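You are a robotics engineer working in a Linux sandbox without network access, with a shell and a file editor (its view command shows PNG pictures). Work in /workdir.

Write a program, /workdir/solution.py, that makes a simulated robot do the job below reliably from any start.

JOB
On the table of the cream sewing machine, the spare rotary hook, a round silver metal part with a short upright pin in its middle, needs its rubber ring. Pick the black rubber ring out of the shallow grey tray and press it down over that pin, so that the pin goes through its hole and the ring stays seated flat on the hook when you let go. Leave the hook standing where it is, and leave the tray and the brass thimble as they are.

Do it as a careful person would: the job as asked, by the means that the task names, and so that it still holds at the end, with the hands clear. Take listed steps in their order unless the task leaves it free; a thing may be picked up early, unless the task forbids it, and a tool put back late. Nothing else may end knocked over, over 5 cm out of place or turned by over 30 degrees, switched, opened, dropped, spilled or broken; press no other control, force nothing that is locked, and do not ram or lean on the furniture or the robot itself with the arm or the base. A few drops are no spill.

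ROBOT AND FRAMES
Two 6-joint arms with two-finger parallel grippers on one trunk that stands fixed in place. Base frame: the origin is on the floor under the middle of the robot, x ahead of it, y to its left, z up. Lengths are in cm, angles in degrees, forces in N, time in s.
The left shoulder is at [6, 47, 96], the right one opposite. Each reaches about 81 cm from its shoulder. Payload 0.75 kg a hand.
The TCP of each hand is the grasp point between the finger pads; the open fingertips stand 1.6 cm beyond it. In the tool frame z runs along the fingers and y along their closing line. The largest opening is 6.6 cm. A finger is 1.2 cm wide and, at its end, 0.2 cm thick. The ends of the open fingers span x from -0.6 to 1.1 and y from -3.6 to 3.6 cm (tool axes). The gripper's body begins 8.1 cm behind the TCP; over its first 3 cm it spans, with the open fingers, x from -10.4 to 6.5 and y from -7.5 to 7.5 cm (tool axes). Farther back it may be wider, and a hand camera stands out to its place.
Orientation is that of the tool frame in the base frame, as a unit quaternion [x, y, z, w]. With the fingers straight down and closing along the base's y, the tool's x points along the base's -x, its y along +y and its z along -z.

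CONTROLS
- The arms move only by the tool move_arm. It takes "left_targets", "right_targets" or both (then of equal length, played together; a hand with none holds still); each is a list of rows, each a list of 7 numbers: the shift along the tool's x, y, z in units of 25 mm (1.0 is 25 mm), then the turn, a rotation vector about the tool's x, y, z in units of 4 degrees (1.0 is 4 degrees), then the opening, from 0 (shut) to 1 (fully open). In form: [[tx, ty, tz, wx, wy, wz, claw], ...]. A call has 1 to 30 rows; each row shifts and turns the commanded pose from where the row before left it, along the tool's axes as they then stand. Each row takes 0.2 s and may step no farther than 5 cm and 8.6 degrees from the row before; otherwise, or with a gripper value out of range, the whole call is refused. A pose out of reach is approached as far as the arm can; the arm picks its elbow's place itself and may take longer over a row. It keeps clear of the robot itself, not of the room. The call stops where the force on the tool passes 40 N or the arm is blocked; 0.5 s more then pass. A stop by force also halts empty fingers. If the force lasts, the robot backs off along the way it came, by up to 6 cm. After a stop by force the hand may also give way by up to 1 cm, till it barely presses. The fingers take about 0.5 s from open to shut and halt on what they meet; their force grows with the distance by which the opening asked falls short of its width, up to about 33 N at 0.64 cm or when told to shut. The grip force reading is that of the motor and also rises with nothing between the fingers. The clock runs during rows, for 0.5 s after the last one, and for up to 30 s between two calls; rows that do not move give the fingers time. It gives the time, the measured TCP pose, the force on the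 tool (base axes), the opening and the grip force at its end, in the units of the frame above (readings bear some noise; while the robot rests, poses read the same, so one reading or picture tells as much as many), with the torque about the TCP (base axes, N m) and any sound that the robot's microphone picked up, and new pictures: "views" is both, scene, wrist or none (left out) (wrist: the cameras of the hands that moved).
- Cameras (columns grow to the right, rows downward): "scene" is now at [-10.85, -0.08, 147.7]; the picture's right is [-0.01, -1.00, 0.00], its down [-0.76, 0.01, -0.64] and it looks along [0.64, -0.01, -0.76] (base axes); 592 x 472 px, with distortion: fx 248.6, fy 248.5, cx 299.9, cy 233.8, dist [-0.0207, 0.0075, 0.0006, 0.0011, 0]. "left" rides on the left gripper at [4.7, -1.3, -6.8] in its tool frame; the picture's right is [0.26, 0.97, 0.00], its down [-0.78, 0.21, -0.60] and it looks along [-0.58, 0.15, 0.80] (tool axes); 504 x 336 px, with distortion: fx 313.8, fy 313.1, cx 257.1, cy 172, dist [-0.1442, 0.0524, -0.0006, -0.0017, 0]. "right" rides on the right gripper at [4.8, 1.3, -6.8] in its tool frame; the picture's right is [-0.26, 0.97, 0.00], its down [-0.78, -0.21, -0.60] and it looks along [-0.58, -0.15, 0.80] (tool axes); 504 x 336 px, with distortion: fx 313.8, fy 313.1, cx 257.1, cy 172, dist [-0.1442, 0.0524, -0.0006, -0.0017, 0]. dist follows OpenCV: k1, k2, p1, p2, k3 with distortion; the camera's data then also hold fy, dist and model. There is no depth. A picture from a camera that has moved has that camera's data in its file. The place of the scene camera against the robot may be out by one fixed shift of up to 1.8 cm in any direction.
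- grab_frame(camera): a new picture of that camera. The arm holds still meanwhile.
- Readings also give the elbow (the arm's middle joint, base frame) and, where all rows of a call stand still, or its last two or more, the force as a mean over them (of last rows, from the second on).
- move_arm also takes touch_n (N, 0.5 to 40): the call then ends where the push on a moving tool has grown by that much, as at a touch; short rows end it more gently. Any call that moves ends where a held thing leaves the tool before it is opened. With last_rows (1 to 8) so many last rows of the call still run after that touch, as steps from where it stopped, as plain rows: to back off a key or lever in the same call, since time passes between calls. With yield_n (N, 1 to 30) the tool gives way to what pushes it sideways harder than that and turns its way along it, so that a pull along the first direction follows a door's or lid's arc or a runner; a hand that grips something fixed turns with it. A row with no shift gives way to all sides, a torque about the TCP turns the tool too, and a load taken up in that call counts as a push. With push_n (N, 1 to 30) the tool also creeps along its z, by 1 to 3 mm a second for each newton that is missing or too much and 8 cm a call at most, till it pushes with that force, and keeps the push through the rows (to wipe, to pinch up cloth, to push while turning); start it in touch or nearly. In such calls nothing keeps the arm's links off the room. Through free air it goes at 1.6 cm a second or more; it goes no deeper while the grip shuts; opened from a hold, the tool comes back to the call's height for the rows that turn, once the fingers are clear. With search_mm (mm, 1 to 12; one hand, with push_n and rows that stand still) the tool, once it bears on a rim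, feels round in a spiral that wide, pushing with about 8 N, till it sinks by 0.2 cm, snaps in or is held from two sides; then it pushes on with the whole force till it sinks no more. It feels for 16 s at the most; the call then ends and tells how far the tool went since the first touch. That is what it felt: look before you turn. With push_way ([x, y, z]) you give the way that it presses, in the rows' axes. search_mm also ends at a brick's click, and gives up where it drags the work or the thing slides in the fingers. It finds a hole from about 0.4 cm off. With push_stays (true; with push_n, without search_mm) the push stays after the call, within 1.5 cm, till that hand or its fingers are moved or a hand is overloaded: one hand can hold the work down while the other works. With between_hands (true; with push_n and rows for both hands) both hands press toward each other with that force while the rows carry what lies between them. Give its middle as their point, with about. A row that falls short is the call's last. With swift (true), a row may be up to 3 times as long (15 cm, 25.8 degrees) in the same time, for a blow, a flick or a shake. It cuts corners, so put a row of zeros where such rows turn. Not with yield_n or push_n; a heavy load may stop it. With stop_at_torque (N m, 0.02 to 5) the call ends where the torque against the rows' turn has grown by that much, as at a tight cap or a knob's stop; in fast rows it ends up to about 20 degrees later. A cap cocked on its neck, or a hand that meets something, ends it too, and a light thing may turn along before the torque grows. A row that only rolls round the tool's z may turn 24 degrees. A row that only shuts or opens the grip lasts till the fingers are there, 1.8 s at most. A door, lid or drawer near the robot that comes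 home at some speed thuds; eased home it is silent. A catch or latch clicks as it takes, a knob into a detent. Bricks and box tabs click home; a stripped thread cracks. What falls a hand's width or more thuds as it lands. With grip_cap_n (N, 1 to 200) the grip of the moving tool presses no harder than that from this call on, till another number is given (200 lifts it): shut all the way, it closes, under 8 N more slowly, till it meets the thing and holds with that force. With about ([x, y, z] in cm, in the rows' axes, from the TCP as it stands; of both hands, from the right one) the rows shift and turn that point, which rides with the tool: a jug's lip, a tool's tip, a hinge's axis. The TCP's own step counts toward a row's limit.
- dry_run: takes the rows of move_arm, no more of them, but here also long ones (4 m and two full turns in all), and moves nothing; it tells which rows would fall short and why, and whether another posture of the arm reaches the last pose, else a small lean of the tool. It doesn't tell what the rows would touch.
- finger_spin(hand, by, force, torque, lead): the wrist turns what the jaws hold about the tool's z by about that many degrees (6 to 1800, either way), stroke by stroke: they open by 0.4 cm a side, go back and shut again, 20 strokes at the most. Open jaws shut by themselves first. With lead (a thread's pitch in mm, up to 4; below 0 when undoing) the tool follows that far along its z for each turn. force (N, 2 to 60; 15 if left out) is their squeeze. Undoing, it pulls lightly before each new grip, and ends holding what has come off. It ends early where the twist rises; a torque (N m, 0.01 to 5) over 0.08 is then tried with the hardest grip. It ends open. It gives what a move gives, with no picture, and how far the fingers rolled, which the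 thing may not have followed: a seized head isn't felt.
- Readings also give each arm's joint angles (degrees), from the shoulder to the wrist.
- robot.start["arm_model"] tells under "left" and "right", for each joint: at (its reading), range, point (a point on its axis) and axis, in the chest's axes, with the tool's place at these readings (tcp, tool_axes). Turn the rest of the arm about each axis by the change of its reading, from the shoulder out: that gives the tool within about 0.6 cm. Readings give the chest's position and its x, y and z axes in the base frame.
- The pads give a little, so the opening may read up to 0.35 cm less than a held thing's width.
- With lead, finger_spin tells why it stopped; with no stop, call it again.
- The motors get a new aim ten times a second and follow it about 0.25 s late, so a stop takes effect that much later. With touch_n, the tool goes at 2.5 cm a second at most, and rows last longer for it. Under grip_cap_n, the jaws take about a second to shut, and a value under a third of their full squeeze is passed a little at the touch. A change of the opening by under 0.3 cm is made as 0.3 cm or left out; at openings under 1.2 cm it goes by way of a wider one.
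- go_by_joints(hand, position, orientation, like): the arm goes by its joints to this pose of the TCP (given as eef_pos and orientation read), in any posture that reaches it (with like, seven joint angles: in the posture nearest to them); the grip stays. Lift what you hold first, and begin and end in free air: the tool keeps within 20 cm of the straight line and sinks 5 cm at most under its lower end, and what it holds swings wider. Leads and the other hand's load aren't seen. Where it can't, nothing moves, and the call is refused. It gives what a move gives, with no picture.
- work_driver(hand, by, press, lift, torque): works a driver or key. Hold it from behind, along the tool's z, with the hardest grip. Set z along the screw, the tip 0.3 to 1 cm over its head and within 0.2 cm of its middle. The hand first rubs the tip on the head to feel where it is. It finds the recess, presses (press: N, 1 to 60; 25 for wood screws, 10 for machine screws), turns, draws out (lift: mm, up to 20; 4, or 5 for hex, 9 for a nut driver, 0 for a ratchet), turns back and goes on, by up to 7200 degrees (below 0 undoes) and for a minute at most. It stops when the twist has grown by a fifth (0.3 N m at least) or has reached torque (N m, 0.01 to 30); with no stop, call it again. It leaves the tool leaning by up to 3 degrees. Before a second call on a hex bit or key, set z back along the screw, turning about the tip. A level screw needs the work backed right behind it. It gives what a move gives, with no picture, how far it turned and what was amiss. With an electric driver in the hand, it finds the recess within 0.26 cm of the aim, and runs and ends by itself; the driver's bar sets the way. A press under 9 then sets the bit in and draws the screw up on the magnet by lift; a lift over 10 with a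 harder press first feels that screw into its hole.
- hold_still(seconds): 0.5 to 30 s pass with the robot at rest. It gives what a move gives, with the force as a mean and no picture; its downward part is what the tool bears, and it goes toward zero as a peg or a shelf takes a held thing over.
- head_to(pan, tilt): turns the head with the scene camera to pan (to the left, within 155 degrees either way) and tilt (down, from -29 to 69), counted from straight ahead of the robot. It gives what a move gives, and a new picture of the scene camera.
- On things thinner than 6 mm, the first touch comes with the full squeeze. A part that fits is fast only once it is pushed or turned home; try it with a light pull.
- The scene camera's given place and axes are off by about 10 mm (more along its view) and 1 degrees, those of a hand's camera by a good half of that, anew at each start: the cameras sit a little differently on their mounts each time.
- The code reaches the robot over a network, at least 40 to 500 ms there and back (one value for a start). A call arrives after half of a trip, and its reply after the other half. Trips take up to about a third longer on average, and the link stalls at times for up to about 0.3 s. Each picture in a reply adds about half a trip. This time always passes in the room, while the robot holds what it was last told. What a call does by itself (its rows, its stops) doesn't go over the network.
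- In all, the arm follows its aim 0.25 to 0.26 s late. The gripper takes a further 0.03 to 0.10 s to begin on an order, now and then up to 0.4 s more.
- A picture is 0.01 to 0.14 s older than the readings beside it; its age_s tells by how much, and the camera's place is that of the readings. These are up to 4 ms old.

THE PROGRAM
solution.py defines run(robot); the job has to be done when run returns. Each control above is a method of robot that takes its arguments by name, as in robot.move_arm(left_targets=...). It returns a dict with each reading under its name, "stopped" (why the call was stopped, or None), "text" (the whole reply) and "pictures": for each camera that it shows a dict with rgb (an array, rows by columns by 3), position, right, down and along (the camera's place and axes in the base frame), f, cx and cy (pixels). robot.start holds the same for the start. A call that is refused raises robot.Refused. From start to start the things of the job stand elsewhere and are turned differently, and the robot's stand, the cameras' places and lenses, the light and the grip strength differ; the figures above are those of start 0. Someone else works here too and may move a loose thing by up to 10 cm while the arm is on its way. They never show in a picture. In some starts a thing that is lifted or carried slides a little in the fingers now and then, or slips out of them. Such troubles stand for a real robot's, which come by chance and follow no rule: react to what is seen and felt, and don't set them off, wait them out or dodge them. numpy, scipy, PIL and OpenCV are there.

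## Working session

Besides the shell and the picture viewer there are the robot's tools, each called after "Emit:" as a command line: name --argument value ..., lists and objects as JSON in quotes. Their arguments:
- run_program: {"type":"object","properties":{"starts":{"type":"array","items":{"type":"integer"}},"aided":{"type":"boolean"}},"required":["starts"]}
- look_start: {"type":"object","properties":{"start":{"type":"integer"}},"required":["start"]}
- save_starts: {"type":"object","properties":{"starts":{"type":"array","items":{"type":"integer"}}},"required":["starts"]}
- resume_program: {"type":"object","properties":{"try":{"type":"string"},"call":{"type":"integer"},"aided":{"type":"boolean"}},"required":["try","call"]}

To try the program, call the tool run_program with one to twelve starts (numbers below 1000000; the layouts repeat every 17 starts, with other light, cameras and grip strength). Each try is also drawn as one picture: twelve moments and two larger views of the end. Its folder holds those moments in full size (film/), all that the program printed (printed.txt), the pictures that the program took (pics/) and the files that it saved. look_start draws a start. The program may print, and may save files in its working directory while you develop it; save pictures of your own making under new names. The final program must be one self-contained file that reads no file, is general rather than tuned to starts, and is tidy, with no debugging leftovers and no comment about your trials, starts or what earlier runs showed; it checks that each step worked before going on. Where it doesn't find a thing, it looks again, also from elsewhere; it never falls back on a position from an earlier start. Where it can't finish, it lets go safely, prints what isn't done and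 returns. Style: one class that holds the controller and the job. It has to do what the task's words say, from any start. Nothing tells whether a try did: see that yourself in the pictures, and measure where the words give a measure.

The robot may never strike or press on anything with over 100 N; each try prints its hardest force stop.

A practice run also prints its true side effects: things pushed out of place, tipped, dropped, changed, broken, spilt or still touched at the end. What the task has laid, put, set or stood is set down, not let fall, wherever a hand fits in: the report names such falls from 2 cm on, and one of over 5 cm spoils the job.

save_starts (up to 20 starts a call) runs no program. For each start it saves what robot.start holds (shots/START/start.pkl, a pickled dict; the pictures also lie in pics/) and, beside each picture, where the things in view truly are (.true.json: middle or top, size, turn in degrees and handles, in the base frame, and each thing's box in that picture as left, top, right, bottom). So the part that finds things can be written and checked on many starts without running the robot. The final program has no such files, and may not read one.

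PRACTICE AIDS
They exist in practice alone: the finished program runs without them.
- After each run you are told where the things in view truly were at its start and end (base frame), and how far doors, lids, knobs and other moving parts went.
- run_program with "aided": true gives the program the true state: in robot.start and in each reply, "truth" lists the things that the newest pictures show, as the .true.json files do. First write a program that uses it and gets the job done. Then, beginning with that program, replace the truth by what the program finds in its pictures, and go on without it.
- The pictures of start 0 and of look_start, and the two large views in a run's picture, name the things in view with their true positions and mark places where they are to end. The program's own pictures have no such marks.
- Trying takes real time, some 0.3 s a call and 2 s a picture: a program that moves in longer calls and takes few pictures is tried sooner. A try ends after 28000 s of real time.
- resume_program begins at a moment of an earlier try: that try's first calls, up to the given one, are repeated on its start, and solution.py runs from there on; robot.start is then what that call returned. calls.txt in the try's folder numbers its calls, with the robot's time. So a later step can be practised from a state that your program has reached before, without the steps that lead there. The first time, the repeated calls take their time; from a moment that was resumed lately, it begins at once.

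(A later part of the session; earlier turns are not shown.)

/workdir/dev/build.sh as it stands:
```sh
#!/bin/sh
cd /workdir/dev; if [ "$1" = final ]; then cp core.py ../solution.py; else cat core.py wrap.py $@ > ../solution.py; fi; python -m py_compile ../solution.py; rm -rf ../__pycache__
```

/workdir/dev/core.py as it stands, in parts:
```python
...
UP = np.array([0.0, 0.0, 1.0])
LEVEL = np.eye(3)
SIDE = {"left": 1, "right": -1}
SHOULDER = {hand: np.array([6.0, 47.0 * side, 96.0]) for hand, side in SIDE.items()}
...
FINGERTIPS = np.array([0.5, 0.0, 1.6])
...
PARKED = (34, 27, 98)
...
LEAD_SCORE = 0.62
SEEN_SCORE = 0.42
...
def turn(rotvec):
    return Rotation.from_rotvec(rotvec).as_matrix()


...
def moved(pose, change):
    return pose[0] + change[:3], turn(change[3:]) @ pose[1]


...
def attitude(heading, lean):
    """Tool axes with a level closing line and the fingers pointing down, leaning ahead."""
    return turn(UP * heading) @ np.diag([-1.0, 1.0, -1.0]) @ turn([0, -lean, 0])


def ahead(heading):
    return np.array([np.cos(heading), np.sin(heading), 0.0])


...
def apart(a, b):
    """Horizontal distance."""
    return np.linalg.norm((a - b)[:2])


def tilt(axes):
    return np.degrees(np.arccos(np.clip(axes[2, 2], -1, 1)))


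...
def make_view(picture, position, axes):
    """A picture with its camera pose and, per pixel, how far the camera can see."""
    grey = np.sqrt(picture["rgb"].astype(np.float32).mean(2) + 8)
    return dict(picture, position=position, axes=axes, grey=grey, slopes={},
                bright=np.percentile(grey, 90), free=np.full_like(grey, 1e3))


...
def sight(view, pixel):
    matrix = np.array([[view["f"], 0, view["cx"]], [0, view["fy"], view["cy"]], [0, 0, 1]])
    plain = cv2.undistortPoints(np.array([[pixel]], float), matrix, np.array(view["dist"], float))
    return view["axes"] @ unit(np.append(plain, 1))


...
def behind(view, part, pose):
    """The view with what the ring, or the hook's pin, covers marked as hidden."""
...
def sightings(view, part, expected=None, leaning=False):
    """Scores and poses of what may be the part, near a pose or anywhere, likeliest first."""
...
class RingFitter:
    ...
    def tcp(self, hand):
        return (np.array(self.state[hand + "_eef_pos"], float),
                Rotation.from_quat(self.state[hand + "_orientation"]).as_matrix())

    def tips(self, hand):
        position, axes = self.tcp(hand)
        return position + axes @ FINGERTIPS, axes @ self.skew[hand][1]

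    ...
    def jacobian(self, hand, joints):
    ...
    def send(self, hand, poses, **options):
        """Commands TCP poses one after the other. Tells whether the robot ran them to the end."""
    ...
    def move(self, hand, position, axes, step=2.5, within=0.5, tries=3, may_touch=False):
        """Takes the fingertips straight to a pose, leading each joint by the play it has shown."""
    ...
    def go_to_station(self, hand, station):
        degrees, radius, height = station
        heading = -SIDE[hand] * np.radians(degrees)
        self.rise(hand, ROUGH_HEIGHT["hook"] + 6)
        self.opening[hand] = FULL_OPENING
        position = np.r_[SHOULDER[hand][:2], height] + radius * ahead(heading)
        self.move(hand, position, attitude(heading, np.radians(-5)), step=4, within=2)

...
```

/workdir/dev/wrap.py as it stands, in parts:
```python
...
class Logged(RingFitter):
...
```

View /workdir/dev/ma.png

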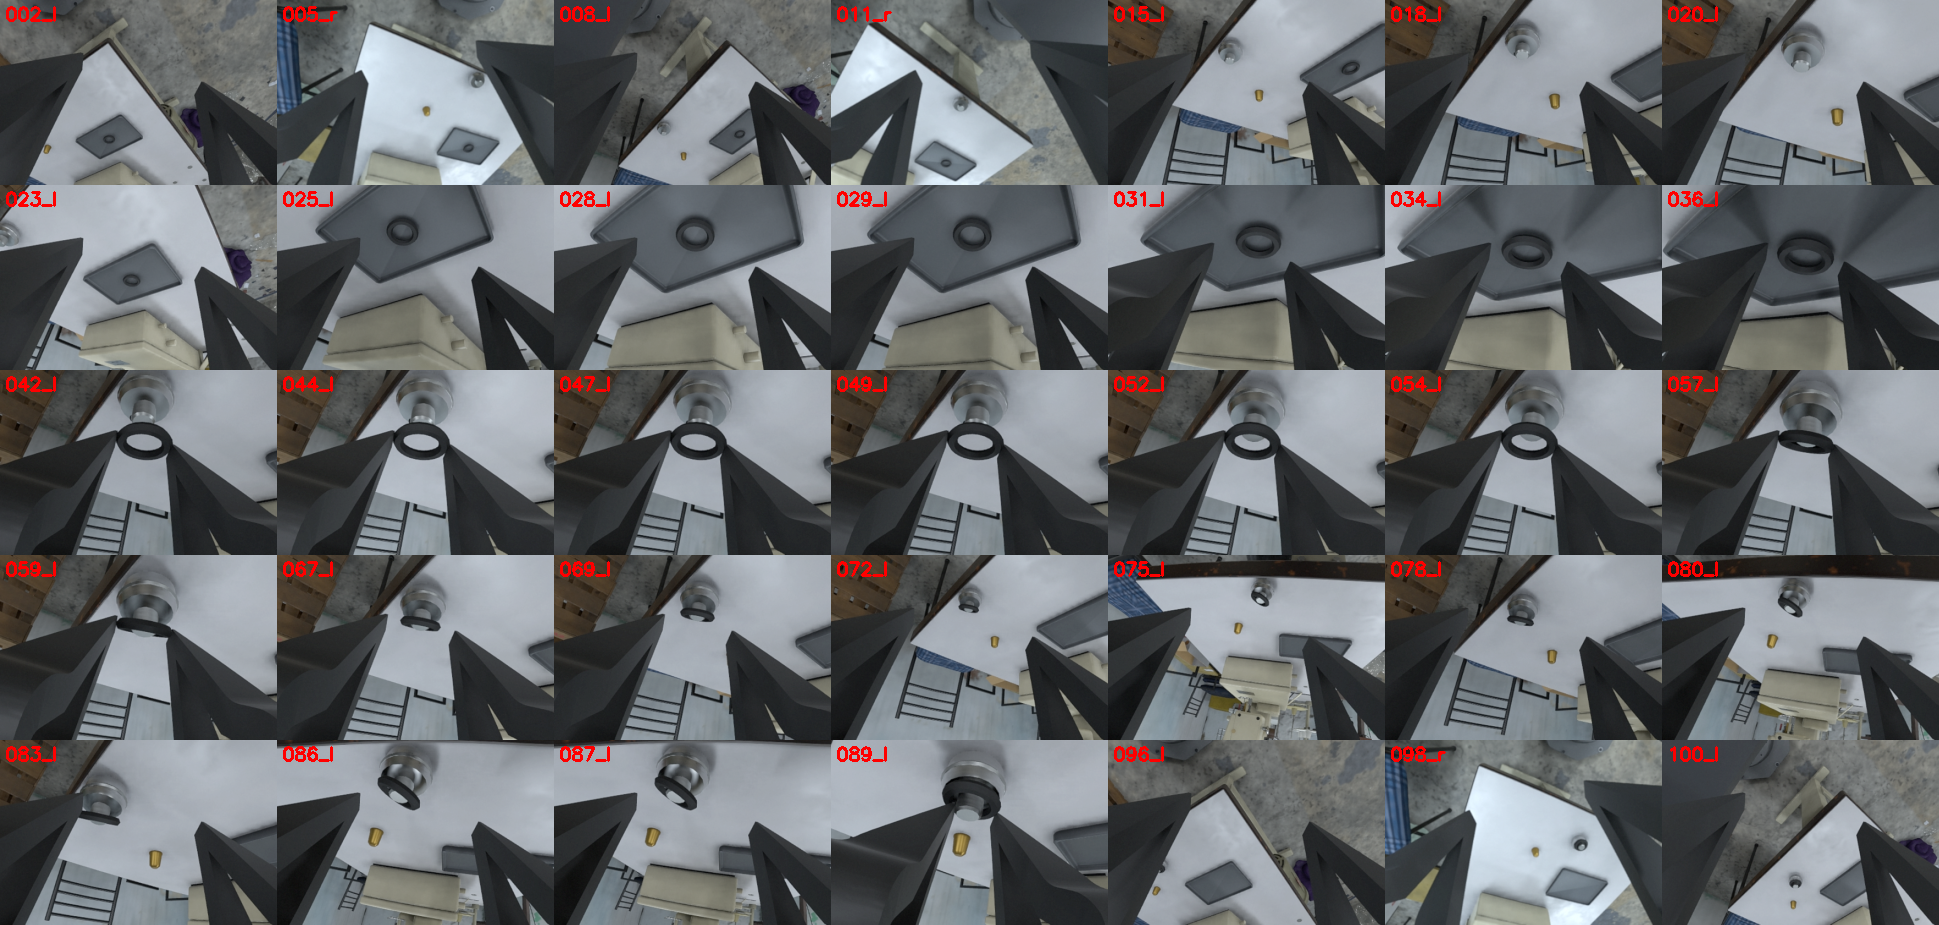

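View /workdir/dev/mb.png

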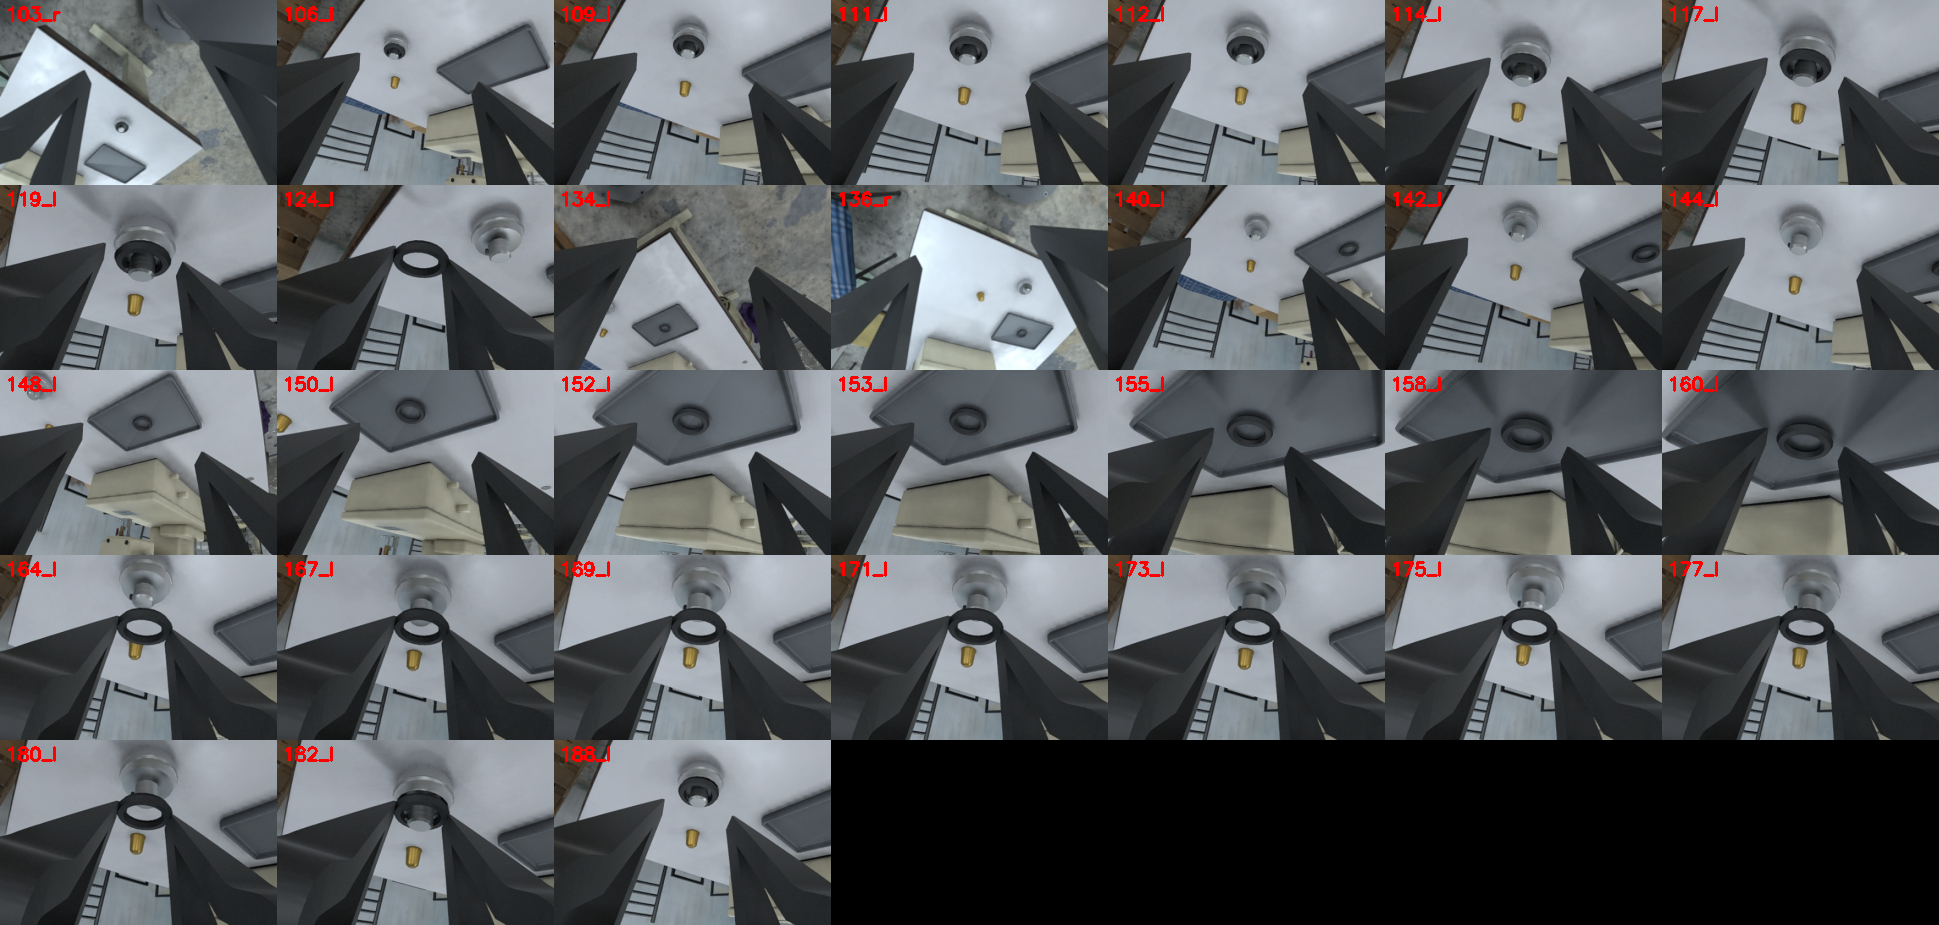

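```bash
cd /workdir && cat > dev/probe.py <<'E'
def run(robot):
    s = robot.start
    h = "left" if s["left_eef_pos"][2] < s["right_eef_pos"][2] else "right"
    print(s["stopped"], s.get("sound"), *[(k, s[h + "_" + k]) for k in ("eef_pos", "gripper_width", "gripper_force", "contact_force", "joint angles")])
    s = robot.grab_frame(camera=h)
    print([(t["centre"], t.get("tilt")) for t in s["truth"] if "tyre" in t["name"] or "hook" in t["name"]])
E
cp dev/probe.py solution.py
cat > dev/offl.py <<'E'
import sys, json, glob, cv2, numpy as np
sys.path.insert(0,'/workdir/dev')
from core import *
np.set_printoptions(precision=2, suppress=True, linewidth=200)
def load(run,n):
    f=glob.glob(f'/workdir/runs/{run}/pics/{n:03d}_*.json')[0]; p=json.load(open(f)); p['rgb']=cv2.imread(f[:-4]+'png')[...,::-1].copy()
    return make_view(p,np.array(p['position']),np.array([p['right'],p['down'],p['along']]).T)
E
cd dev && python3 - <<'E'
from offl import *
run='032_start221013'
hook=(np.array([36,-7.4,74.6]),LEVEL)
for n in (15,18,20):
    f=sightings(load(run,n),'hook',hook); hook=f[0][1]; print(n,'hook %.2f'%f[0][0],hook[0],np.degrees(hook[1][:2,2]))
for n in (42,44,47,49,52,54,57,59):
    v=load(run,n); guess=v['position']+sight(v,(265,128))*9.6
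    f=sightings(v,'ring',(guess,hook[1]))
    g=sightings(behind(v,'ring',f[0][1]) if f else v,'hook',hook)
    if g: hook=g[0][1]
    print(n, v['position'], 'ring', ('%.2f'%f[0][0], (f[0][1][0]-hook[0])@hook[1], np.degrees(f[0][1][1][:2,2])) if f else None, 'hook', ('%.2f'%g[0][0], hook[0], np.degrees(hook[1][:2,2])) if g else None)
ring=(hook[0]+.3*UP,LEVEL)
for n in (67,69,72,75,78,80,83,86,89):
    v=load(run,n); f=sightings(v,'ring',ring)
    if all(s<LEAD_SCORE for s,_ in f): f=sightings(v,'ring',ring,leaning=True)
    f=[x for x in f if x[0]>SEEN_SCORE]
    print(n,v['position'],[('%.2f'%s,p[0],round(tilt(p[1]))) for s,p in f[:2]])
    if f and n>72: ring=f[0][1]
E
```

```text
15 hook 0.51 [35.05 -3.46 76.98] [ 0.95 -0.98]
18 hook 0.59 [36.37 -5.83 74.49] [3.42 1.02]
20 hook 0.68 [36.44 -5.85 74.84] [4.87 0.34]
42 [32.67 -0.04 82.84] ring ('0.73', array([0.26, 0.04, 2.46]), array([4.59, 1.69])) hook ('0.75', array([36.57, -6.08, 74.82]), array([4.68, 1.47]))
44 [32.57 -0.02 82.56] ring ('0.73', array([ 0.12, -0.04,  2.19]), array([4.3 , 2.14])) hook ('0.82', array([36.61, -6.  , 74.81]), array([5.58, 0.98]))
47 [32.63 -0.02 82.33] ring ('0.74', array([ 0.13, -0.07,  2.  ]), array([4.73, 2.74])) hook ('0.81', array([36.67, -6.03, 74.79]), array([5.  , 1.21]))
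49 [32.49 -0.   82.49] ring ('0.73', array([ 0.05, -0.03,  2.06]), array([4.76, 2.34])) hook ('0.80', array([36.6 , -6.01, 74.83]), array([5.39, 1.64]))
52 [32.44  0.06 82.09] ring ('0.74', array([-0.11,  0.11,  1.69]), array([5.24, 1.98])) hook ('0.81', array([36.7 , -6.02, 74.74]), array([5.68, 0.96]))
54 [32.49 -0.08 81.91] ring ('0.73', array([-0.06, -0.08,  1.62]), array([4.73, 2.32])) hook ('0.79', array([36.73, -6.05, 74.72]), array([5.29, 1.39]))
57 [32.74 -0.3  81.24] ring ('0.44', array([-0.18,  0.09,  1.1 ]), array([ 10.2 , -10.09])) hook ('0.68', array([36.72, -5.99, 74.94]), array([6.3 , 3.67]))
59 [32.72 -0.16 81.07] ring ('0.36', array([-0.81,  0.99,  0.22]), array([9.06, 2.43])) hook ('0.54', array([36.95, -6.08, 74.7 ]), array([ 8.98, -7.53]))
67 [31.18  2.15 83.48] [('0.43', array([35.92, -4.73, 75.46]), 11)]
69 [30.57  3.3  85.46] [('0.51', array([37.09, -6.38, 75.  ]), 20)]
72 [26.98 10.08 92.53] [('0.43', array([37.27, -6.61, 74.37]), 19), ('0.42', array([37.1 , -6.37, 74.67]), 21)]
75 [18.45 -1.82 92.49] [('0.54', array([36.74, -4.58, 73.29]), 29), ('0.54', array([36.88, -4.61, 73.15]), 29)]
78 [28.99  6.87 87.36] []
80 [23.7  -0.91 86.99] [('0.50', array([38.3 , -5.5 , 73.21]), 28), ('0.47', array([36.39, -4.77, 74.75]), 24)]
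83 [33.47  3.58 82.09] []
86 [29.21 -3.1  82.14] []
89 [36.42 -0.62 80.42] []
```

Emit:
resume_program --try "032_start221013" --call 68 --aided true

```text
start 221013: the program ran to its end; ended at 154 s after 1 calls; force stops 0; side effects: rotary hook is still touched; winder tyre is still touched; picture: runs/033_start221013/film.png
truly, at the start (base frame, cm): new winder tyre middle [54.0, 2.2, 73.7], turned -90.0 degrees; new rotary hook middle [36.0, -7.4, 74.4], turned -24.0 degrees; new thimble middle [47.0, -13.8, 74.0], turned -90.0 degrees; label tray middle [54.0, 2.2, 73.5], turned 0.0 degrees; coverstitch machine foot lifter middle [69.9, -6.3, 92.2], turned to 70.0 degrees (shut 0.0, open 70.0); coverstitch machine needle bar middle [72.0, -15.0, 88.6], slid to 0.0 (shut 0.0, open 2.4); coverstitch machine presser foot middle [72.0, -13.5, 86.3], slid to 1.2 (shut 0.0, open 1.2)
truly, at the end (base frame, cm): new winder tyre middle [40.6, -6.9, 75.0], turned -126.0 degrees; new rotary hook middle [40.6, -7.0, 74.4], turned -35.0 degrees; new thimble middle [47.0, -13.8, 74.0], turned -90.0 degrees; label tray middle [54.0, 2.2, 73.5], turned 0.0 degrees; coverstitch machine foot lifter middle [69.9, -6.3, 92.2], turned to 70.0 degrees (shut 0.0, open 70.0); coverstitch machine presser foot middle [72.0, -13.5, 86.3], slid to 1.2 (shut 0.0, open 1.2)
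truly, parts that move: coverstitch machine foot lifter turns from 0 (shut) to 70 (open) degrees: 70 at the start, 70 to 70 on the way, 70 at the end; coverstitch machine needle bar slides from 0 (shut) to 24 (open) mm: 0 at the start, 0 to 0 on the way, 0 at the end; coverstitch machine presser foot slides from 0 (shut) to 12 (open) mm: 12 at the start, 12 to 12 on the way, 12 at the end; coverstitch machine first tension knob turns from 0 (shut) to 180 (open) degrees: 90 at the start, 90 to 90 on the way, 90 at the end; coverstitch machine looper cover turns from 0 (shut) to 85 (open) degrees: 0 at the start, 0 to 0 on the way, 0 at the end
None None ('eef_pos', [42.15, -5.37, 76.64]) ('gripper_width', 2.16) ('gripper_force', 1.5) ('contact_force', [-17.1, 17.2, 16.2]) ('joint angles', [55.1, 54.4, 0.0, 64.2, 1.5, 33.4, 10.0])
[([40.6, -6.9, 75.0], 5), ([40.6, -7.0, 74.4], 0)]
```

Emit:
resume_program --try "032_start221013" --call 41 --aided true

```text
start 221013: the program ran to its end; ended at 88 s after 1 calls; force stops 0; side effects: winder tyre is still touched; picture: runs/034_start221013/film.png
truly, at the start (base frame, cm): new winder tyre middle [54.0, 2.2, 73.7], turned -90.0 degrees; new rotary hook middle [36.0, -7.4, 74.4], turned -24.0 degrees; new thimble middle [47.0, -13.8, 74.0], turned -90.0 degrees; label tray middle [54.0, 2.2, 73.5], turned 0.0 degrees; coverstitch machine foot lifter middle [69.9, -6.3, 92.2], turned to 70.0 degrees (shut 0.0, open 70.0); coverstitch machine needle bar middle [72.0, -15.0, 88.6], slid to 0.0 (shut 0.0, open 2.4); coverstitch machine presser foot middle [72.0, -13.5, 86.3], slid to 1.2 (shut 0.0, open 1.2)
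truly, at the end (base frame, cm): new winder tyre middle [36.0, -7.5, 76.3], turned -109.0 degrees; new rotary hook middle [36.0, -7.4, 74.4], turned -24.0 degrees; new thimble middle [47.0, -13.8, 74.0], turned -90.0 degrees; label tray middle [54.0, 2.2, 73.5], turned 0.0 degrees; coverstitch machine foot lifter middle [69.9, -6.3, 92.2], turned to 70.0 degrees (shut 0.0, open 70.0); coverstitch machine presser foot middle [72.0, -13.5, 86.3], slid to 1.2 (shut 0.0, open 1.2)
truly, parts that move: coverstitch machine foot lifter turns from 0 (shut) to 70 (open) degrees: 70 at the start, 70 to 70 on the way, 70 at the end; coverstitch machine needle bar slides from 0 (shut) to 24 (open) mm: 0 at the start, 0 to 0 on the way, 0 at the end; coverstitch machine presser foot slides from 0 (shut) to 12 (open) mm: 12 at the start, 12 to 12 on the way, 12 at the end; coverstitch machine first tension knob turns from 0 (shut) to 180 (open) degrees: 90 at the start, 90 to 90 on the way, 90 at the end; coverstitch machine looper cover turns from 0 (shut) to 85 (open) degrees: 0 at the start, 0 to 0 on the way, 0 at the end
None None ('eef_pos', [36.79, -5.99, 77.85]) ('gripper_width', 3.01) ('gripper_force', 12.3) ('contact_force', [-10.6, 16.0, 5.0]) ('joint angles', [58.1, 49.9, 0.0, 69.9, 9.4, 35.6, -7.8])
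[([36.0, -7.5, 76.3], 1), ([36.0, -7.4, 74.4], 0)]
```

Emit:
resume_program --try "032_start221013" --call 43 --aided true

```text
start 221013: the program ran to its end; ended at 92 s after 1 calls; force stops 0; side effects: winder tyre is still touched; picture: runs/035_start221013/film.png
truly, at the start (base frame, cm): new winder tyre middle [54.0, 2.2, 73.7], turned -90.0 degrees; new rotary hook middle [36.0, -7.4, 74.4], turned -24.0 degrees; new thimble middle [47.0, -13.8, 74.0], turned -90.0 degrees; label tray middle [54.0, 2.2, 73.5], turned 0.0 degrees; coverstitch machine foot lifter middle [69.9, -6.3, 92.2], turned to 70.0 degrees (shut 0.0, open 70.0); coverstitch machine needle bar middle [72.0, -15.0, 88.6], slid to 0.0 (shut 0.0, open 2.4); coverstitch machine presser foot middle [72.0, -13.5, 86.3], slid to 1.2 (shut 0.0, open 1.2)
truly, at the end (base frame, cm): new winder tyre middle [36.2, -7.8, 75.7], turned -110.0 degrees; new rotary hook middle [36.0, -7.5, 74.4], turned -24.0 degrees; new thimble middle [47.0, -13.8, 74.0], turned -90.0 degrees; label tray middle [54.0, 2.2, 73.5], turned 0.0 degrees; coverstitch machine foot lifter middle [69.9, -6.3, 92.2], turned to 70.0 degrees (shut 0.0, open 70.0); coverstitch machine presser foot middle [72.0, -13.5, 86.3], slid to 1.2 (shut 0.0, open 1.2)
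truly, parts that move: coverstitch machine foot lifter turns from 0 (shut) to 70 (open) degrees: 70 at the start, 70 to 70 on the way, 70 at the end; coverstitch machine needle bar slides from 0 (shut) to 24 (open) mm: 0 at the start, 0 to 0 on the way, 0 at the end; coverstitch machine presser foot slides from 0 (shut) to 12 (open) mm: 12 at the start, 12 to 12 on the way, 12 at the end
None None ('eef_pos', [37.05, -6.25, 77.27]) ('gripper_width', 3.01) ('gripper_force', 12.4) ('contact_force', [-5.9, 8.2, 6.7]) ('joint angles', [58.0, 50.9, 0.0, 69.3, 9.8, 34.5, -8.5])
[([36.2, -7.8, 75.7], 20), ([36.0, -7.5, 74.4], 0)]
```

Emit:
resume_program --try "032_start221013" --call 51 --aided true

```text
start 221013: the program ran to its end; ended at 104 s after 1 calls; force stops 0; side effects: none; picture: runs/036_start221013/film.png
truly, at the start (base frame, cm): new winder tyre middle [54.0, 2.2, 73.7], turned -90.0 degrees; new rotary hook middle [36.0, -7.4, 74.4], turned -24.0 degrees; new thimble middle [47.0, -13.8, 74.0], turned -90.0 degrees; label tray middle [54.0, 2.2, 73.5], turned 0.0 degrees; coverstitch machine foot lifter middle [69.9, -6.3, 92.2], turned to 70.0 degrees (shut 0.0, open 70.0); coverstitch machine needle bar middle [72.0, -15.0, 88.6], slid to 0.0 (shut 0.0, open 2.4); coverstitch machine presser foot middle [72.0, -13.5, 86.3], slid to 1.2 (shut 0.0, open 1.2)
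truly, at the end (base frame, cm): new winder tyre middle [36.1, -7.6, 75.5], turned -112.0 degrees; new rotary hook middle [36.1, -7.5, 74.4], turned -23.0 degrees; new thimble middle [47.0, -13.8, 74.0], turned -90.0 degrees; label tray middle [54.0, 2.2, 73.5], turned 0.0 degrees; coverstitch machine foot lifter middle [69.9, -6.3, 92.2], turned to 70.0 degrees (shut 0.0, open 70.0); coverstitch machine presser foot middle [72.0, -13.5, 86.3], slid to 1.2 (shut 0.0, open 1.2)
truly, parts that move: coverstitch machine foot lifter turns from 0 (shut) to 70 (open) degrees: 70 at the start, 70 to 70 on the way, 70 at the end; coverstitch machine needle bar slides from 0 (shut) to 24 (open) mm: 0 at the start, 0 to 0 on the way, 0 at the end; coverstitch machine presser foot slides from 0 (shut) to 12 (open) mm: 12 at the start, 12 to 12 on the way, 12 at the end
None None ('eef_pos', [35.5, -3.74, 79.38]) ('gripper_width', 3.7) ('gripper_force', 0.0) ('contact_force', [13.3, -20.7, -8.2]) ('joint angles', [58.0, 43.7, 0.0, 78.7, 9.9, 33.4, -8.5])
[([36.1, -7.6, 75.5], 28), ([36.1, -7.5, 74.4], 0)]
```

```bash
cd /workdir/dev && ./build.sh final
```

```text
(no output)
```

```bash
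cd /workdir/dev && cat > stat_thread.py <<'E'
import pickle, glob, sys, numpy as np
from core import *
np.set_printoptions(precision=2, suppress=True, linewidth=220)
rows=[]
for d in sorted(sum([glob.glob(f'/workdir/runs/{r}_*') for r in sys.argv[1:]],[])):
    try: LOG,moves=pickle.load(open(d+'/log.pkl','rb'))
    except Exception: continue
    prev=None
    for e in LOG:
        if e['tag']!='carry' or 'tyre' not in e['T']: prev=None; continue
        ring=np.array(e['T']['tyre']['centre']); hook=np.array(e['T']['hook']['centre'])+.2*UP
        m=min(moves,key=lambda m: np.linalg.norm(m[8][0]+m[8][1]@FINGERTIPS-e['tips'][0]))
        hand=m[0]; a=np.arctan2(*(hook-SHOULDER[hand])[1::-1]); R=turn(UP*a)
        rel=(ring-hook)@R; sc=[f[2][0][0] if f[2] else 0 for f in e['fits'] if f[0]=='ring']
        meas=[f[2][0][1] if f[2] else None for f in e['fits']]
        cur=dict(d=d[14:],rel=rel,tilt=e['T']['tyre']['tilt'],lean=tilt(-e['tips'][1]),score=sc[0],tips=e['tips'][0]@R,m=m,reach=apart(hook,SHOULDER[hand]),prev=prev,meas=meas,R=R,nf=len(e['fits']))
        rows.append(cur); prev=cur
pickle.dump(rows,open('rows.pkl','wb'))
ent=[r for r in rows if r['m'][5] and r['prev'] and not r['prev']['m'][5]]
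print(len(rows),len(ent))
for lo,hi in ((0,10),(10,18),(18,24),(24,40)):
    s=[r for r in ent if lo<=r['lean']<hi]
    if not s: continue
    b=np.array([r['prev']['rel'] for r in s]); a=np.array([r['rel'] for r in s])
    print(lo,hi,len(s),'before',b.mean(0),b.std(0),'after',a.mean(0),a.std(0),'tipped>6:',sum(r['tilt']-r['prev']['tilt']>6 for r in s),'score ratio',np.percentile([r['score']/r['prev']['score'] for r in s],[0,10,50]))
for r in ent:
    if abs(r['rel'][0])>.22 or r['tilt']-r['prev']['tilt']>5: print(r['d'],round(r['lean']),round(r['reach']),r['prev']['rel'],r['rel'],r['prev']['tilt'],r['tilt'],'dq',np.degrees(r['m'][2]-r['m'][1]).round(1),'lag',np.degrees(r['prev']['m'][3]).round(1),np.degrees(r['m'][3]).round(1),'pred',np.degrees(r['m'][4]).round(1))
seat=[r for r in rows if r['m'][5] and r['prev'] and r['prev']['m'][5]]
print('seat',len(seat),np.array([r['rel'] for r in seat]).mean(0),np.array([r['rel'] for r in seat]).std(0),'scores',np.sort([r['score'] for r in seat])[:20],'tilts',np.sort([r['tilt'] for r in seat])[-20:])
print('entry scores',np.sort([r['score'] for r in ent])[:12])
print('free scores',np.sort([r['score'] for r in rows if not r['m'][5]])[:12])
E
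python3 stat_thread.py 017 018 019 020 021 022 023 026 030 031
```

```text
450 83
0 10 34 before [-0.09 -0.02  1.9 ] [0.11 0.09 0.17] after [-0.03 -0.01  0.73] [0.11 0.08 0.44] tipped>6: 6 score ratio [0.52 0.75 0.91]
10 18 26 before [-0.03 -0.01  1.86] [0.12 0.06 0.15] after [-0.05 -0.02  0.92] [0.13 0.1  0.46] tipped>6: 5 score ratio [0.42 0.75 0.94]
18 24 18 before [-0.02 -0.04  1.83] [0.12 0.1  0.2 ] after [-0.05 -0.04  0.76] [0.09 0.09 0.47] tipped>6: 2 score ratio [0.64 0.7  0.83]
24 40 5 before [-0.09 -0.07  1.86] [0.1  0.06 0.14] after [-0.01  0.03  1.  ] [0.16 0.03 0.54] tipped>6: 0 score ratio [0.6  0.65 0.94]
017_start11 5 58 [0.14 0.01 1.8 ] [0.06 0.08 0.9 ] 0 26 dq [ 0.1  0.8  0.4 -0.3 -1.5  0.1] lag [ 0.1  0.7 -0.3  0.2 -0.2  0.1] [ 0.1  1.1  0.6  0.4 -0.6  0.2] pred [ 0.1  0.7  0.3  0.2 -0.3  0.1]
017_start14 15 57 [0.16 0.12 2.1 ] [ 0.28 -0.04  0.9 ] 1 30 dq [-0.2  1.3  0.2  0.2 -1.6 -0.1] lag [-0.2  0.1  0.6  0.3 -0.7 -0.4] [-0.2  0.6  0.7  0.2 -0.8  0. ] pred [-0.2  0.1  0.6  0.3 -0.7 -0. ]
017_start22 4 54 [-0.18  0.09  1.7 ] [0.27 0.08 1.  ] 1 25 dq [ 0.   1.  -0.5  0.  -1.4  0.3] lag [-0.1  0.3  0.5  0.5 -0.3  0.1] [ 0.   0.7 -0.3  0.8 -0.6 -0.1] pred [ 0.   0.3 -0.7  0.5 -0.3  0.1]
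018_start107 4 54 [-0.22  0.    1.7 ] [0.14 0.04 0.6 ] 0 13 dq [-0.1  1.5 -0.5  0.  -0.9 -0.2] lag [-0.2 -0.5 -0.3  1.1  0.5 -0.4] [-0.1  0.4 -0.3  0.5 -0.2 -0.5] pred [-0.2  0.2 -0.1  0.5 -0.5 -0.5]
018_start108 16 53 [-0.06 -0.08  1.8 ] [-0.22  0.04  0.3 ] 1 1 dq [-0.1  1.7  0.  -0.1 -1.4  0.2] lag [-0.2  0.7  0.4 -0.1 -0.1  0.1] [-0.2  0.6  0.3  0.2 -0.1 -0.2] pred [-0.2  0.7  0.3 -0.1 -0.1 -0.1]
018_start110 12 45 [-0.14  0.    2.  ] [0.  0.  0.5] 0 8 dq [ 0.1  2.1  0.  -0.6 -1.9  1. ] lag [ 0.3  0.6  0.3  0.5 -0.  -0.3] [ 0.3  0.7 -0.2  0.4  0.  -0.4] pred [ 0.3  0.6  0.1  0.2 -0.3  0.1]
018_start112 17 56 [-0.22 -0.02  1.9 ] [-0.08 -0.05  0.5 ] 1 10 dq [-0.1  1.7 -0.4  0.1 -1.2 -0.1] lag [-0.2  0.4 -0.1  0.4 -0.3 -0.4] [-0.1  0.5  0.1  0.2 -0.6 -0.2] pred [-0.2  0.4 -0.1  0.4 -0.3 -0.4]
018_start22 4 54 [-0.18  0.09  1.8 ] [-0.09  0.05  0.5 ] 0 7 dq [ 0.   1.4  0.   0.  -1.5  0.5] lag [-0.   0.4  0.4  0.6 -0.6  0.1] [ 0.1  0.4  0.4  0.7 -0.8 -0.5] pred [ 0.1  0.4  0.3  0.6 -0.6 -0.1]
019_start3 0 41 [-0.12 -0.16  1.9 ] [-0.02  0.14  0.6 ] 3 14 dq [-0.4  1.5  0.5 -0.5 -2.5 -0.3] lag [-0.2  0.4  0.7  1.2 -0.2 -0.9] [ 0.   0.6  0.5  0.7 -0.1 -0.7] pred [-0.2  0.4  0.7  0.3 -0.2 -0.9]
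021_start8 13 45 [-0.14  0.    1.5 ] [-0.14  0.    1.  ] 1 15 dq [ 0.   0.9  0.2 -0.7 -1.8  0.7] lag [-0.1  0.5  0.3  0.9 -0.3 -1. ] [ 0.2  1.1  0.4  0.6 -0.5 -0.3] pred [ 0.1  0.5  0.4  0.5 -0.3 -0.2]
021_start8 0 45 [-0.21 -0.07  2.  ] [-0.14 -0.    0.9 ] 0 30 dq [ 0.   1.6 -0.5 -0.3 -1.   0.5] lag [ 0.1  0.7  0.3  0.7 -0.1 -0.3] [ 0.2  1.  -0.3  0.6 -0.6 -0.2] pred [ 0.1  0.7 -0.4  0.7 -0.1 -0.3]
022_start12 22 51 [ 0.27 -0.07  2.  ] [ 0.1  -0.17  0.5 ] 0 8 dq [-0.2  1.9  0.   0.1 -1.8  0.3] lag [ 0.3 -1.5  0.3  1.8 -0.  -1.1] [-0.1  1.   0.3  2.1 -0.3 -1.4] pred [-0.2  0.8  0.3  1.7 -0.  -1.1]
022_start12 21 51 [ 0.14 -0.04  1.5 ] [-0.09 -0.05  0.6 ] 0 14 dq [ 0.2  1.1  0.5 -1.8 -2.   0.5] lag [ 0.2  1.  -0.6  1.6 -0.1 -1.2] [ 0.   1.2  0.3  2.5  0.2 -2. ] pred [ 0.2  1.   0.4  0.7 -0.1 -1.1]
023_start125 16 52 [-0.14 -0.02  2.1 ] [-0.28 -0.05  1.2 ] 1 13 dq [ 0.   0.9  0.2  0.4 -0.3  0. ] lag [-0.   0.8  0.1  0.4 -0.2 -0.5] [-0.1  0.7 -0.1  0.3 -0.3  0.2] pred [-0.1  0.8  0.5  0.6 -0.5 -0. ]
030_start10 16 56 [-0.22 -0.02  1.8 ] [-0.22 -0.02  1.4 ] 1 2 dq [ 0.   0.6 -0.3 -0.2  0.   0.1] lag [-0.   0.3  0.5  0.5 -0.3 -0. ] [ 0.3  0.3  0.1  0.2 -0.5  0.1] pred [ 0.3  0.3  0.2  0.1 -0.3  0. ]
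030_start12 20 51 [-0.04 -0.14  2.1 ] [-0.22 -0.01  1.3 ] 1 1 dq [ 0.   0.9  0.   0.7 -0.3 -0.9] lag [ 0.1  0.5 -0.1  1.6 -0.1 -1.2] [ 0.2  0.6 -0.4  1.2 -0.3 -0.8] pred [ 0.1  0.5 -0.1  1.6 -0.1 -1.2]
030_start13 27 62 [-0.22  0.01  2.  ] [0.27 0.08 1.6 ] 0 1 dq [-0.1  0.9 -0.7  0.7 -1.  -0.8] lag [-0.2 -2.3  1.1  0.7 -0.9 -0.6] [-0.1  0.4 -0.1  0.2 -0.3 -0.2] pred [-0.2  0.5 -0.3  0.7 -0.9 -0.6]
030_start13 25 62 [-0.1  -0.18  1.7 ] [-0.22  0.01  1.3 ] 0 0 dq [ 0.   0.5  0.  -0.3 -0.2  0.3] lag [-0.   0.5  0.2 -0.2 -0.6  0.4] [ 0.   0.4  0.6 -0.3 -0.9  0.5] pred [-0.   0.5  0.6 -0.2 -0.6  0.4]
030_start15 0 49 [0. 0. 2.] [-0.22  0.01  1.3 ] 1 3 dq [ 0.1  0.2  1.1 -0.2 -1.7  0.4] lag [-0.2  0.5 -0.5  0.5 -0.1 -0.5] [ 0.2  0.7 -0.   0.6 -0.2 -0. ] pred [ 0.3  0.5  0.5  0.5 -0.6 -0.1]
seat 30 [-0.04 -0.01  0.47] [0.11 0.06 0.21] scores [0.49 0.61 0.63 0.66 0.66 0.68 0.7  0.7  0.7  0.7  0.71 0.71 0.72 0.72 0.73 0.73 0.73 0.74 0.74 0.76] tilts [ 1  1  1  1  1  1  1  1  2  2  2  4  7  7  7 10 11 14 15 19]
entry scores [0.37 0.43 0.44 0.53 0.54 0.56 0.59 0.59 0.6  0.61 0.61 0.61]
free scores [0.62 0.65 0.66 0.69 0.7  0.71 0.71 0.71 0.71 0.72 0.72 0.72]
```

```bash
cd /workdir/dev && cat > exp_swing.py <<'E'

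def swing(j, drop, ease):
    hand = j.hand
    here, joints, lag = j.tcp(hand), j.joints(hand), j.lag(hand)
    way = j.jacobian(hand, joints)[:3, 1]
    goal = lag + np.clip(j.play[hand].mean(0) - lag, -ease, ease)
    goal[1] = j.play[hand][1, 1] - drop / way[2]
    poses = [moved(here, j.jacobian(hand, joints + d / 2) @ d) for d in np.linspace(lag, goal, 7)[1:]]
    j.send(hand, poses + poses[-1:] * 2)
    return way / way[2]
def run(robot):
    j = Logged(robot); rnd = np.random.default_rng(int(robot.start['left_eef_pos'][0] * 100)); out = []
    for hand, reach, lean in (('left', 62, 27), ('left', 43, 0), ('right', 51, 21), ('right', 56, 10)):
        j.go_to_station('left' if hand == 'right' else 'right', PARKED); j.hand = hand; j.lean = np.radians(lean)
        a = -SIDE[hand] * np.radians(58); R = turn(UP * a)
        p = np.r_[SHOULDER[hand][:2], 81] + reach * ahead(a)
        j.move(hand, p + 5 * UP, attitude(a, j.lean)); j.move(hand, p + UP, attitude(a, j.lean))
        res = {k: [] for k in range(4)}
        for n in range(48):
            k = n % 4
            j.move(hand, p + .4 * UP + rnd.normal(0, .2, 3), attitude(a, j.lean), step=.5, tries=1)
            j.move(hand, p, attitude(a, j.lean), step=.5, tries=1)
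            p0, q0, l0 = j.tips(hand)[0], j.joints(hand), j.lag(hand)
            if k == 0: j.move(hand, p0 - .8 * UP, attitude(a, j.lean), step=.5, tries=1, may_touch=True); way = UP
            else: way = swing(j, .8, np.radians([0, 0, .15, 5][k]))
            d = j.tips(hand)[0] - p0
            res[k].append(np.r_[((d - way * d[2]) @ R)[:2], d[2] + .8]); out.append((hand, reach, k, res[k][-1], j.joints(hand) - q0, l0, j.lag(hand), j.play[hand].copy()))
        for k in res: r = np.array(res[k]); print(hand, reach, k, 'mean', r.mean(0), 'std', r.std(0), 'max', abs(r).max(0))
    pickle.dump(out, open('swing.pkl', 'wb'))
E
./build.sh exp_swing.py
```

```text
(no output)
```

Emit:
run_program --starts '[221013,302]' --aided true

```text
start 221013: the program ran to its end; ended at 1241 s after 588 calls; force stops 0; side effects: none; picture: runs/037_start221013/film.png
truly, at the start (base frame, cm): new winder tyre middle [54.0, 2.2, 73.7], turned -90.0 degrees; new rotary hook middle [36.0, -7.4, 74.4], turned -24.0 degrees; new thimble middle [47.0, -13.8, 74.0], turned -90.0 degrees; label tray middle [54.0, 2.2, 73.5], turned 0.0 degrees; coverstitch machine foot lifter middle [69.9, -6.3, 92.2], turned to 70.0 degrees (shut 0.0, open 70.0); coverstitch machine needle bar middle [72.0, -15.0, 88.6], slid to 0.0 (shut 0.0, open 2.4); coverstitch machine presser foot middle [72.0, -13.5, 86.3], slid to 1.2 (shut 0.0, open 1.2)
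truly, at the end (base frame, cm): new winder tyre middle [54.0, 2.2, 73.7], turned -90.0 degrees; new rotary hook middle [36.0, -7.4, 74.4], turned -24.0 degrees; new thimble middle [47.0, -13.8, 74.0], turned -90.0 degrees; label tray middle [54.0, 2.2, 73.5], turned 0.0 degrees; coverstitch machine foot lifter middle [69.9, -6.3, 92.2], turned to 70.0 degrees (shut 0.0, open 70.0); coverstitch machine presser foot middle [72.0, -13.5, 86.3], slid to 1.2 (shut 0.0, open 1.2)
truly, parts that move: coverstitch machine foot lifter turns from 0 (shut) to 70 (open) degrees: 70 at the start, 70 to 70 on the way, 70 at the end; coverstitch machine needle bar slides from 0 (shut) to 24 (open) mm: 0 at the start, 0 to 0 on the way, 0 at the end; coverstitch machine presser foot slides from 0 (shut) to 12 (open) mm: 12 at the start, 12 to 12 on the way, 12 at the end
left 62 0 mean [ 0.03  0.01 -0.07] std [0.15 0.08 0.14] max [0.4  0.14 0.27]
left 62 1 mean [ 0.04 -0.04  0.09] std [0.06 0.07 0.14] max [0.12 0.19 0.27]
left 62 2 mean [ 0.01 -0.01 -0.  ] std [0.1  0.03 0.2 ] max [0.21 0.06 0.34]
left 62 3 mean [-0.04  0.03 -0.12] std [0.09 0.04 0.3 ] max [0.26 0.1  0.79]
left 43 0 mean [-0.02  0.02 -0.02] std [0.16 0.07 0.15] max [0.37 0.12 0.3 ]
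left 43 1 mean [-0.03  0.01 -0.07] std [0.13 0.08 0.14] max [0.24 0.18 0.33]
left 43 2 mean [-0.01  0.01 -0.09] std [0.11 0.06 0.16] max [0.29 0.15 0.32]
left 43 3 mean [-0.01 -0.01 -0.1 ] std [0.07 0.04 0.16] max [0.15 0.08 0.38]
right 51 0 mean [ 0.01  0.03 -0.  ] std [0.12 0.07 0.15] max [0.24 0.21 0.36]
right 51 1 mean [0.03 0.01 0.08] std [0.11 0.1  0.16] max [0.26 0.2  0.42]
right 51 2 mean [-0.02 -0.    0.04] std [0.06 0.04 0.17] max [0.14 0.1  0.36]
right 51 3 mean [ 0.04 -0.01  0.08] std [0.06 0.04 0.16] max [0.12 0.11 0.34]
right 56 0 mean [-0.08  0.02 -0.11] std [0.18 0.07 0.24] max [0.34 0.16 0.53]
right 56 1 mean [-0.04  0.03 -0.07] std [0.12 0.13 0.29] max [0.26 0.28 0.72]
right 56 2 mean [-0.05  0.01 -0.07] std [0.12 0.03 0.13] max [0.23 0.06 0.26]
right 56 3 mean [-0.01 -0.02 -0.02] std [0.12 0.06 0.22] max [0.25 0.16 0.5 ]

start 302: the program ran to its end; ended at 1253 s after 590 calls; force stops 0; side effects: none; picture: runs/037_start302/film.png
truly, at the start (base frame, cm): new winder tyre middle [54.0, 2.2, 73.7], turned -90.0 degrees; new rotary hook middle [36.0, -7.4, 74.4], turned -24.0 degrees; new thimble middle [47.0, -13.8, 74.0], turned -90.0 degrees; label tray middle [54.0, 2.2, 73.5], turned 0.0 degrees; coverstitch machine foot lifter middle [69.9, -6.3, 92.2], turned to 70.0 degrees (shut 0.0, open 70.0); coverstitch machine needle bar middle [72.0, -15.0, 88.6], slid to 0.0 (shut 0.0, open 2.4); coverstitch machine presser foot middle [72.0, -13.5, 86.3], slid to 1.2 (shut 0.0, open 1.2)
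truly, at the end (base frame, cm): new winder tyre middle [54.0, 2.2, 73.7], turned -90.0 degrees; new rotary hook middle [36.0, -7.4, 74.4], turned -24.0 degrees; new thimble middle [47.0, -13.8, 74.0], turned -90.0 degrees; label tray middle [54.0, 2.2, 73.5], turned 0.0 degrees; coverstitch machine foot lifter middle [69.9, -6.3, 92.2], turned to 70.0 degrees (shut 0.0, open 70.0); coverstitch machine presser foot middle [72.0, -13.5, 86.3], slid to 1.2 (shut 0.0, open 1.2)
truly, parts that move: coverstitch machine foot lifter turns from 0 (shut) to 70 (open) degrees: 70 at the start, 70 to 70 on the way, 70 at the end; coverstitch machine needle bar slides from 0 (shut) to 24 (open) mm: 0 at the start, 0 to 0 on the way, 0 at the end; coverstitch machine presser foot slides from 0 (shut) to 12 (open) mm: 12 at the start, 12 to 12 on the way, 12 at the end
left 62 0 mean [-0.02  0.01 -0.  ] std [0.14 0.05 0.22] max [0.23 0.09 0.37]
left 62 1 mean [-0.05  0.01 -0.06] std [0.12 0.08 0.16] max [0.25 0.16 0.33]
left 62 2 mean [-0.04  0.    0.  ] std [0.07 0.04 0.18] max [0.15 0.09 0.41]
left 62 3 mean [-0.06  0.01 -0.03] std [0.09 0.05 0.13] max [0.22 0.13 0.26]
left 43 0 mean [-0.01  0.02 -0.03] std [0.1  0.03 0.08] max [0.18 0.08 0.22]
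left 43 1 mean [-0.05 -0.02 -0.07] std [0.09 0.07 0.1 ] max [0.21 0.16 0.29]
left 43 2 mean [-0.04  0.01 -0.07] std [0.07 0.05 0.09] max [0.12 0.11 0.19]
left 43 3 mean [0.04 0.   0.01] std [0.06 0.04 0.08] max [0.16 0.09 0.17]
right 51 0 mean [ 0.04 -0.05  0.02] std [0.06 0.04 0.08] max [0.12 0.11 0.18]
right 51 1 mean [0.01 0.01 0.06] std [0.09 0.1  0.09] max [0.17 0.17 0.2 ]
right 51 2 mean [ 0.01 -0.01  0.05] std [0.06 0.05 0.1 ] max [0.13 0.11 0.28]
right 51 3 mean [0.03 0.03 0.12] std [0.06 0.05 0.12] max [0.13 0.11 0.29]
right 56 0 mean [-0.09  0.02 -0.04] std [0.08 0.07 0.14] max [0.21 0.17 0.25]
right 56 1 mean [-0.06  0.02 -0.05] std [0.1  0.06 0.24] max [0.25 0.13 0.46]
right 56 2 mean [-0.05  0.01 -0.02] std [0.07 0.03 0.25] max [0.17 0.09 0.46]
right 56 3 mean [-0.01  0.02  0.03] std [0.05 0.02 0.19] max [0.1  0.06 0.51]
```

```bash
cd /workdir/dev && ./build.sh final
```

```text
(no output)
```

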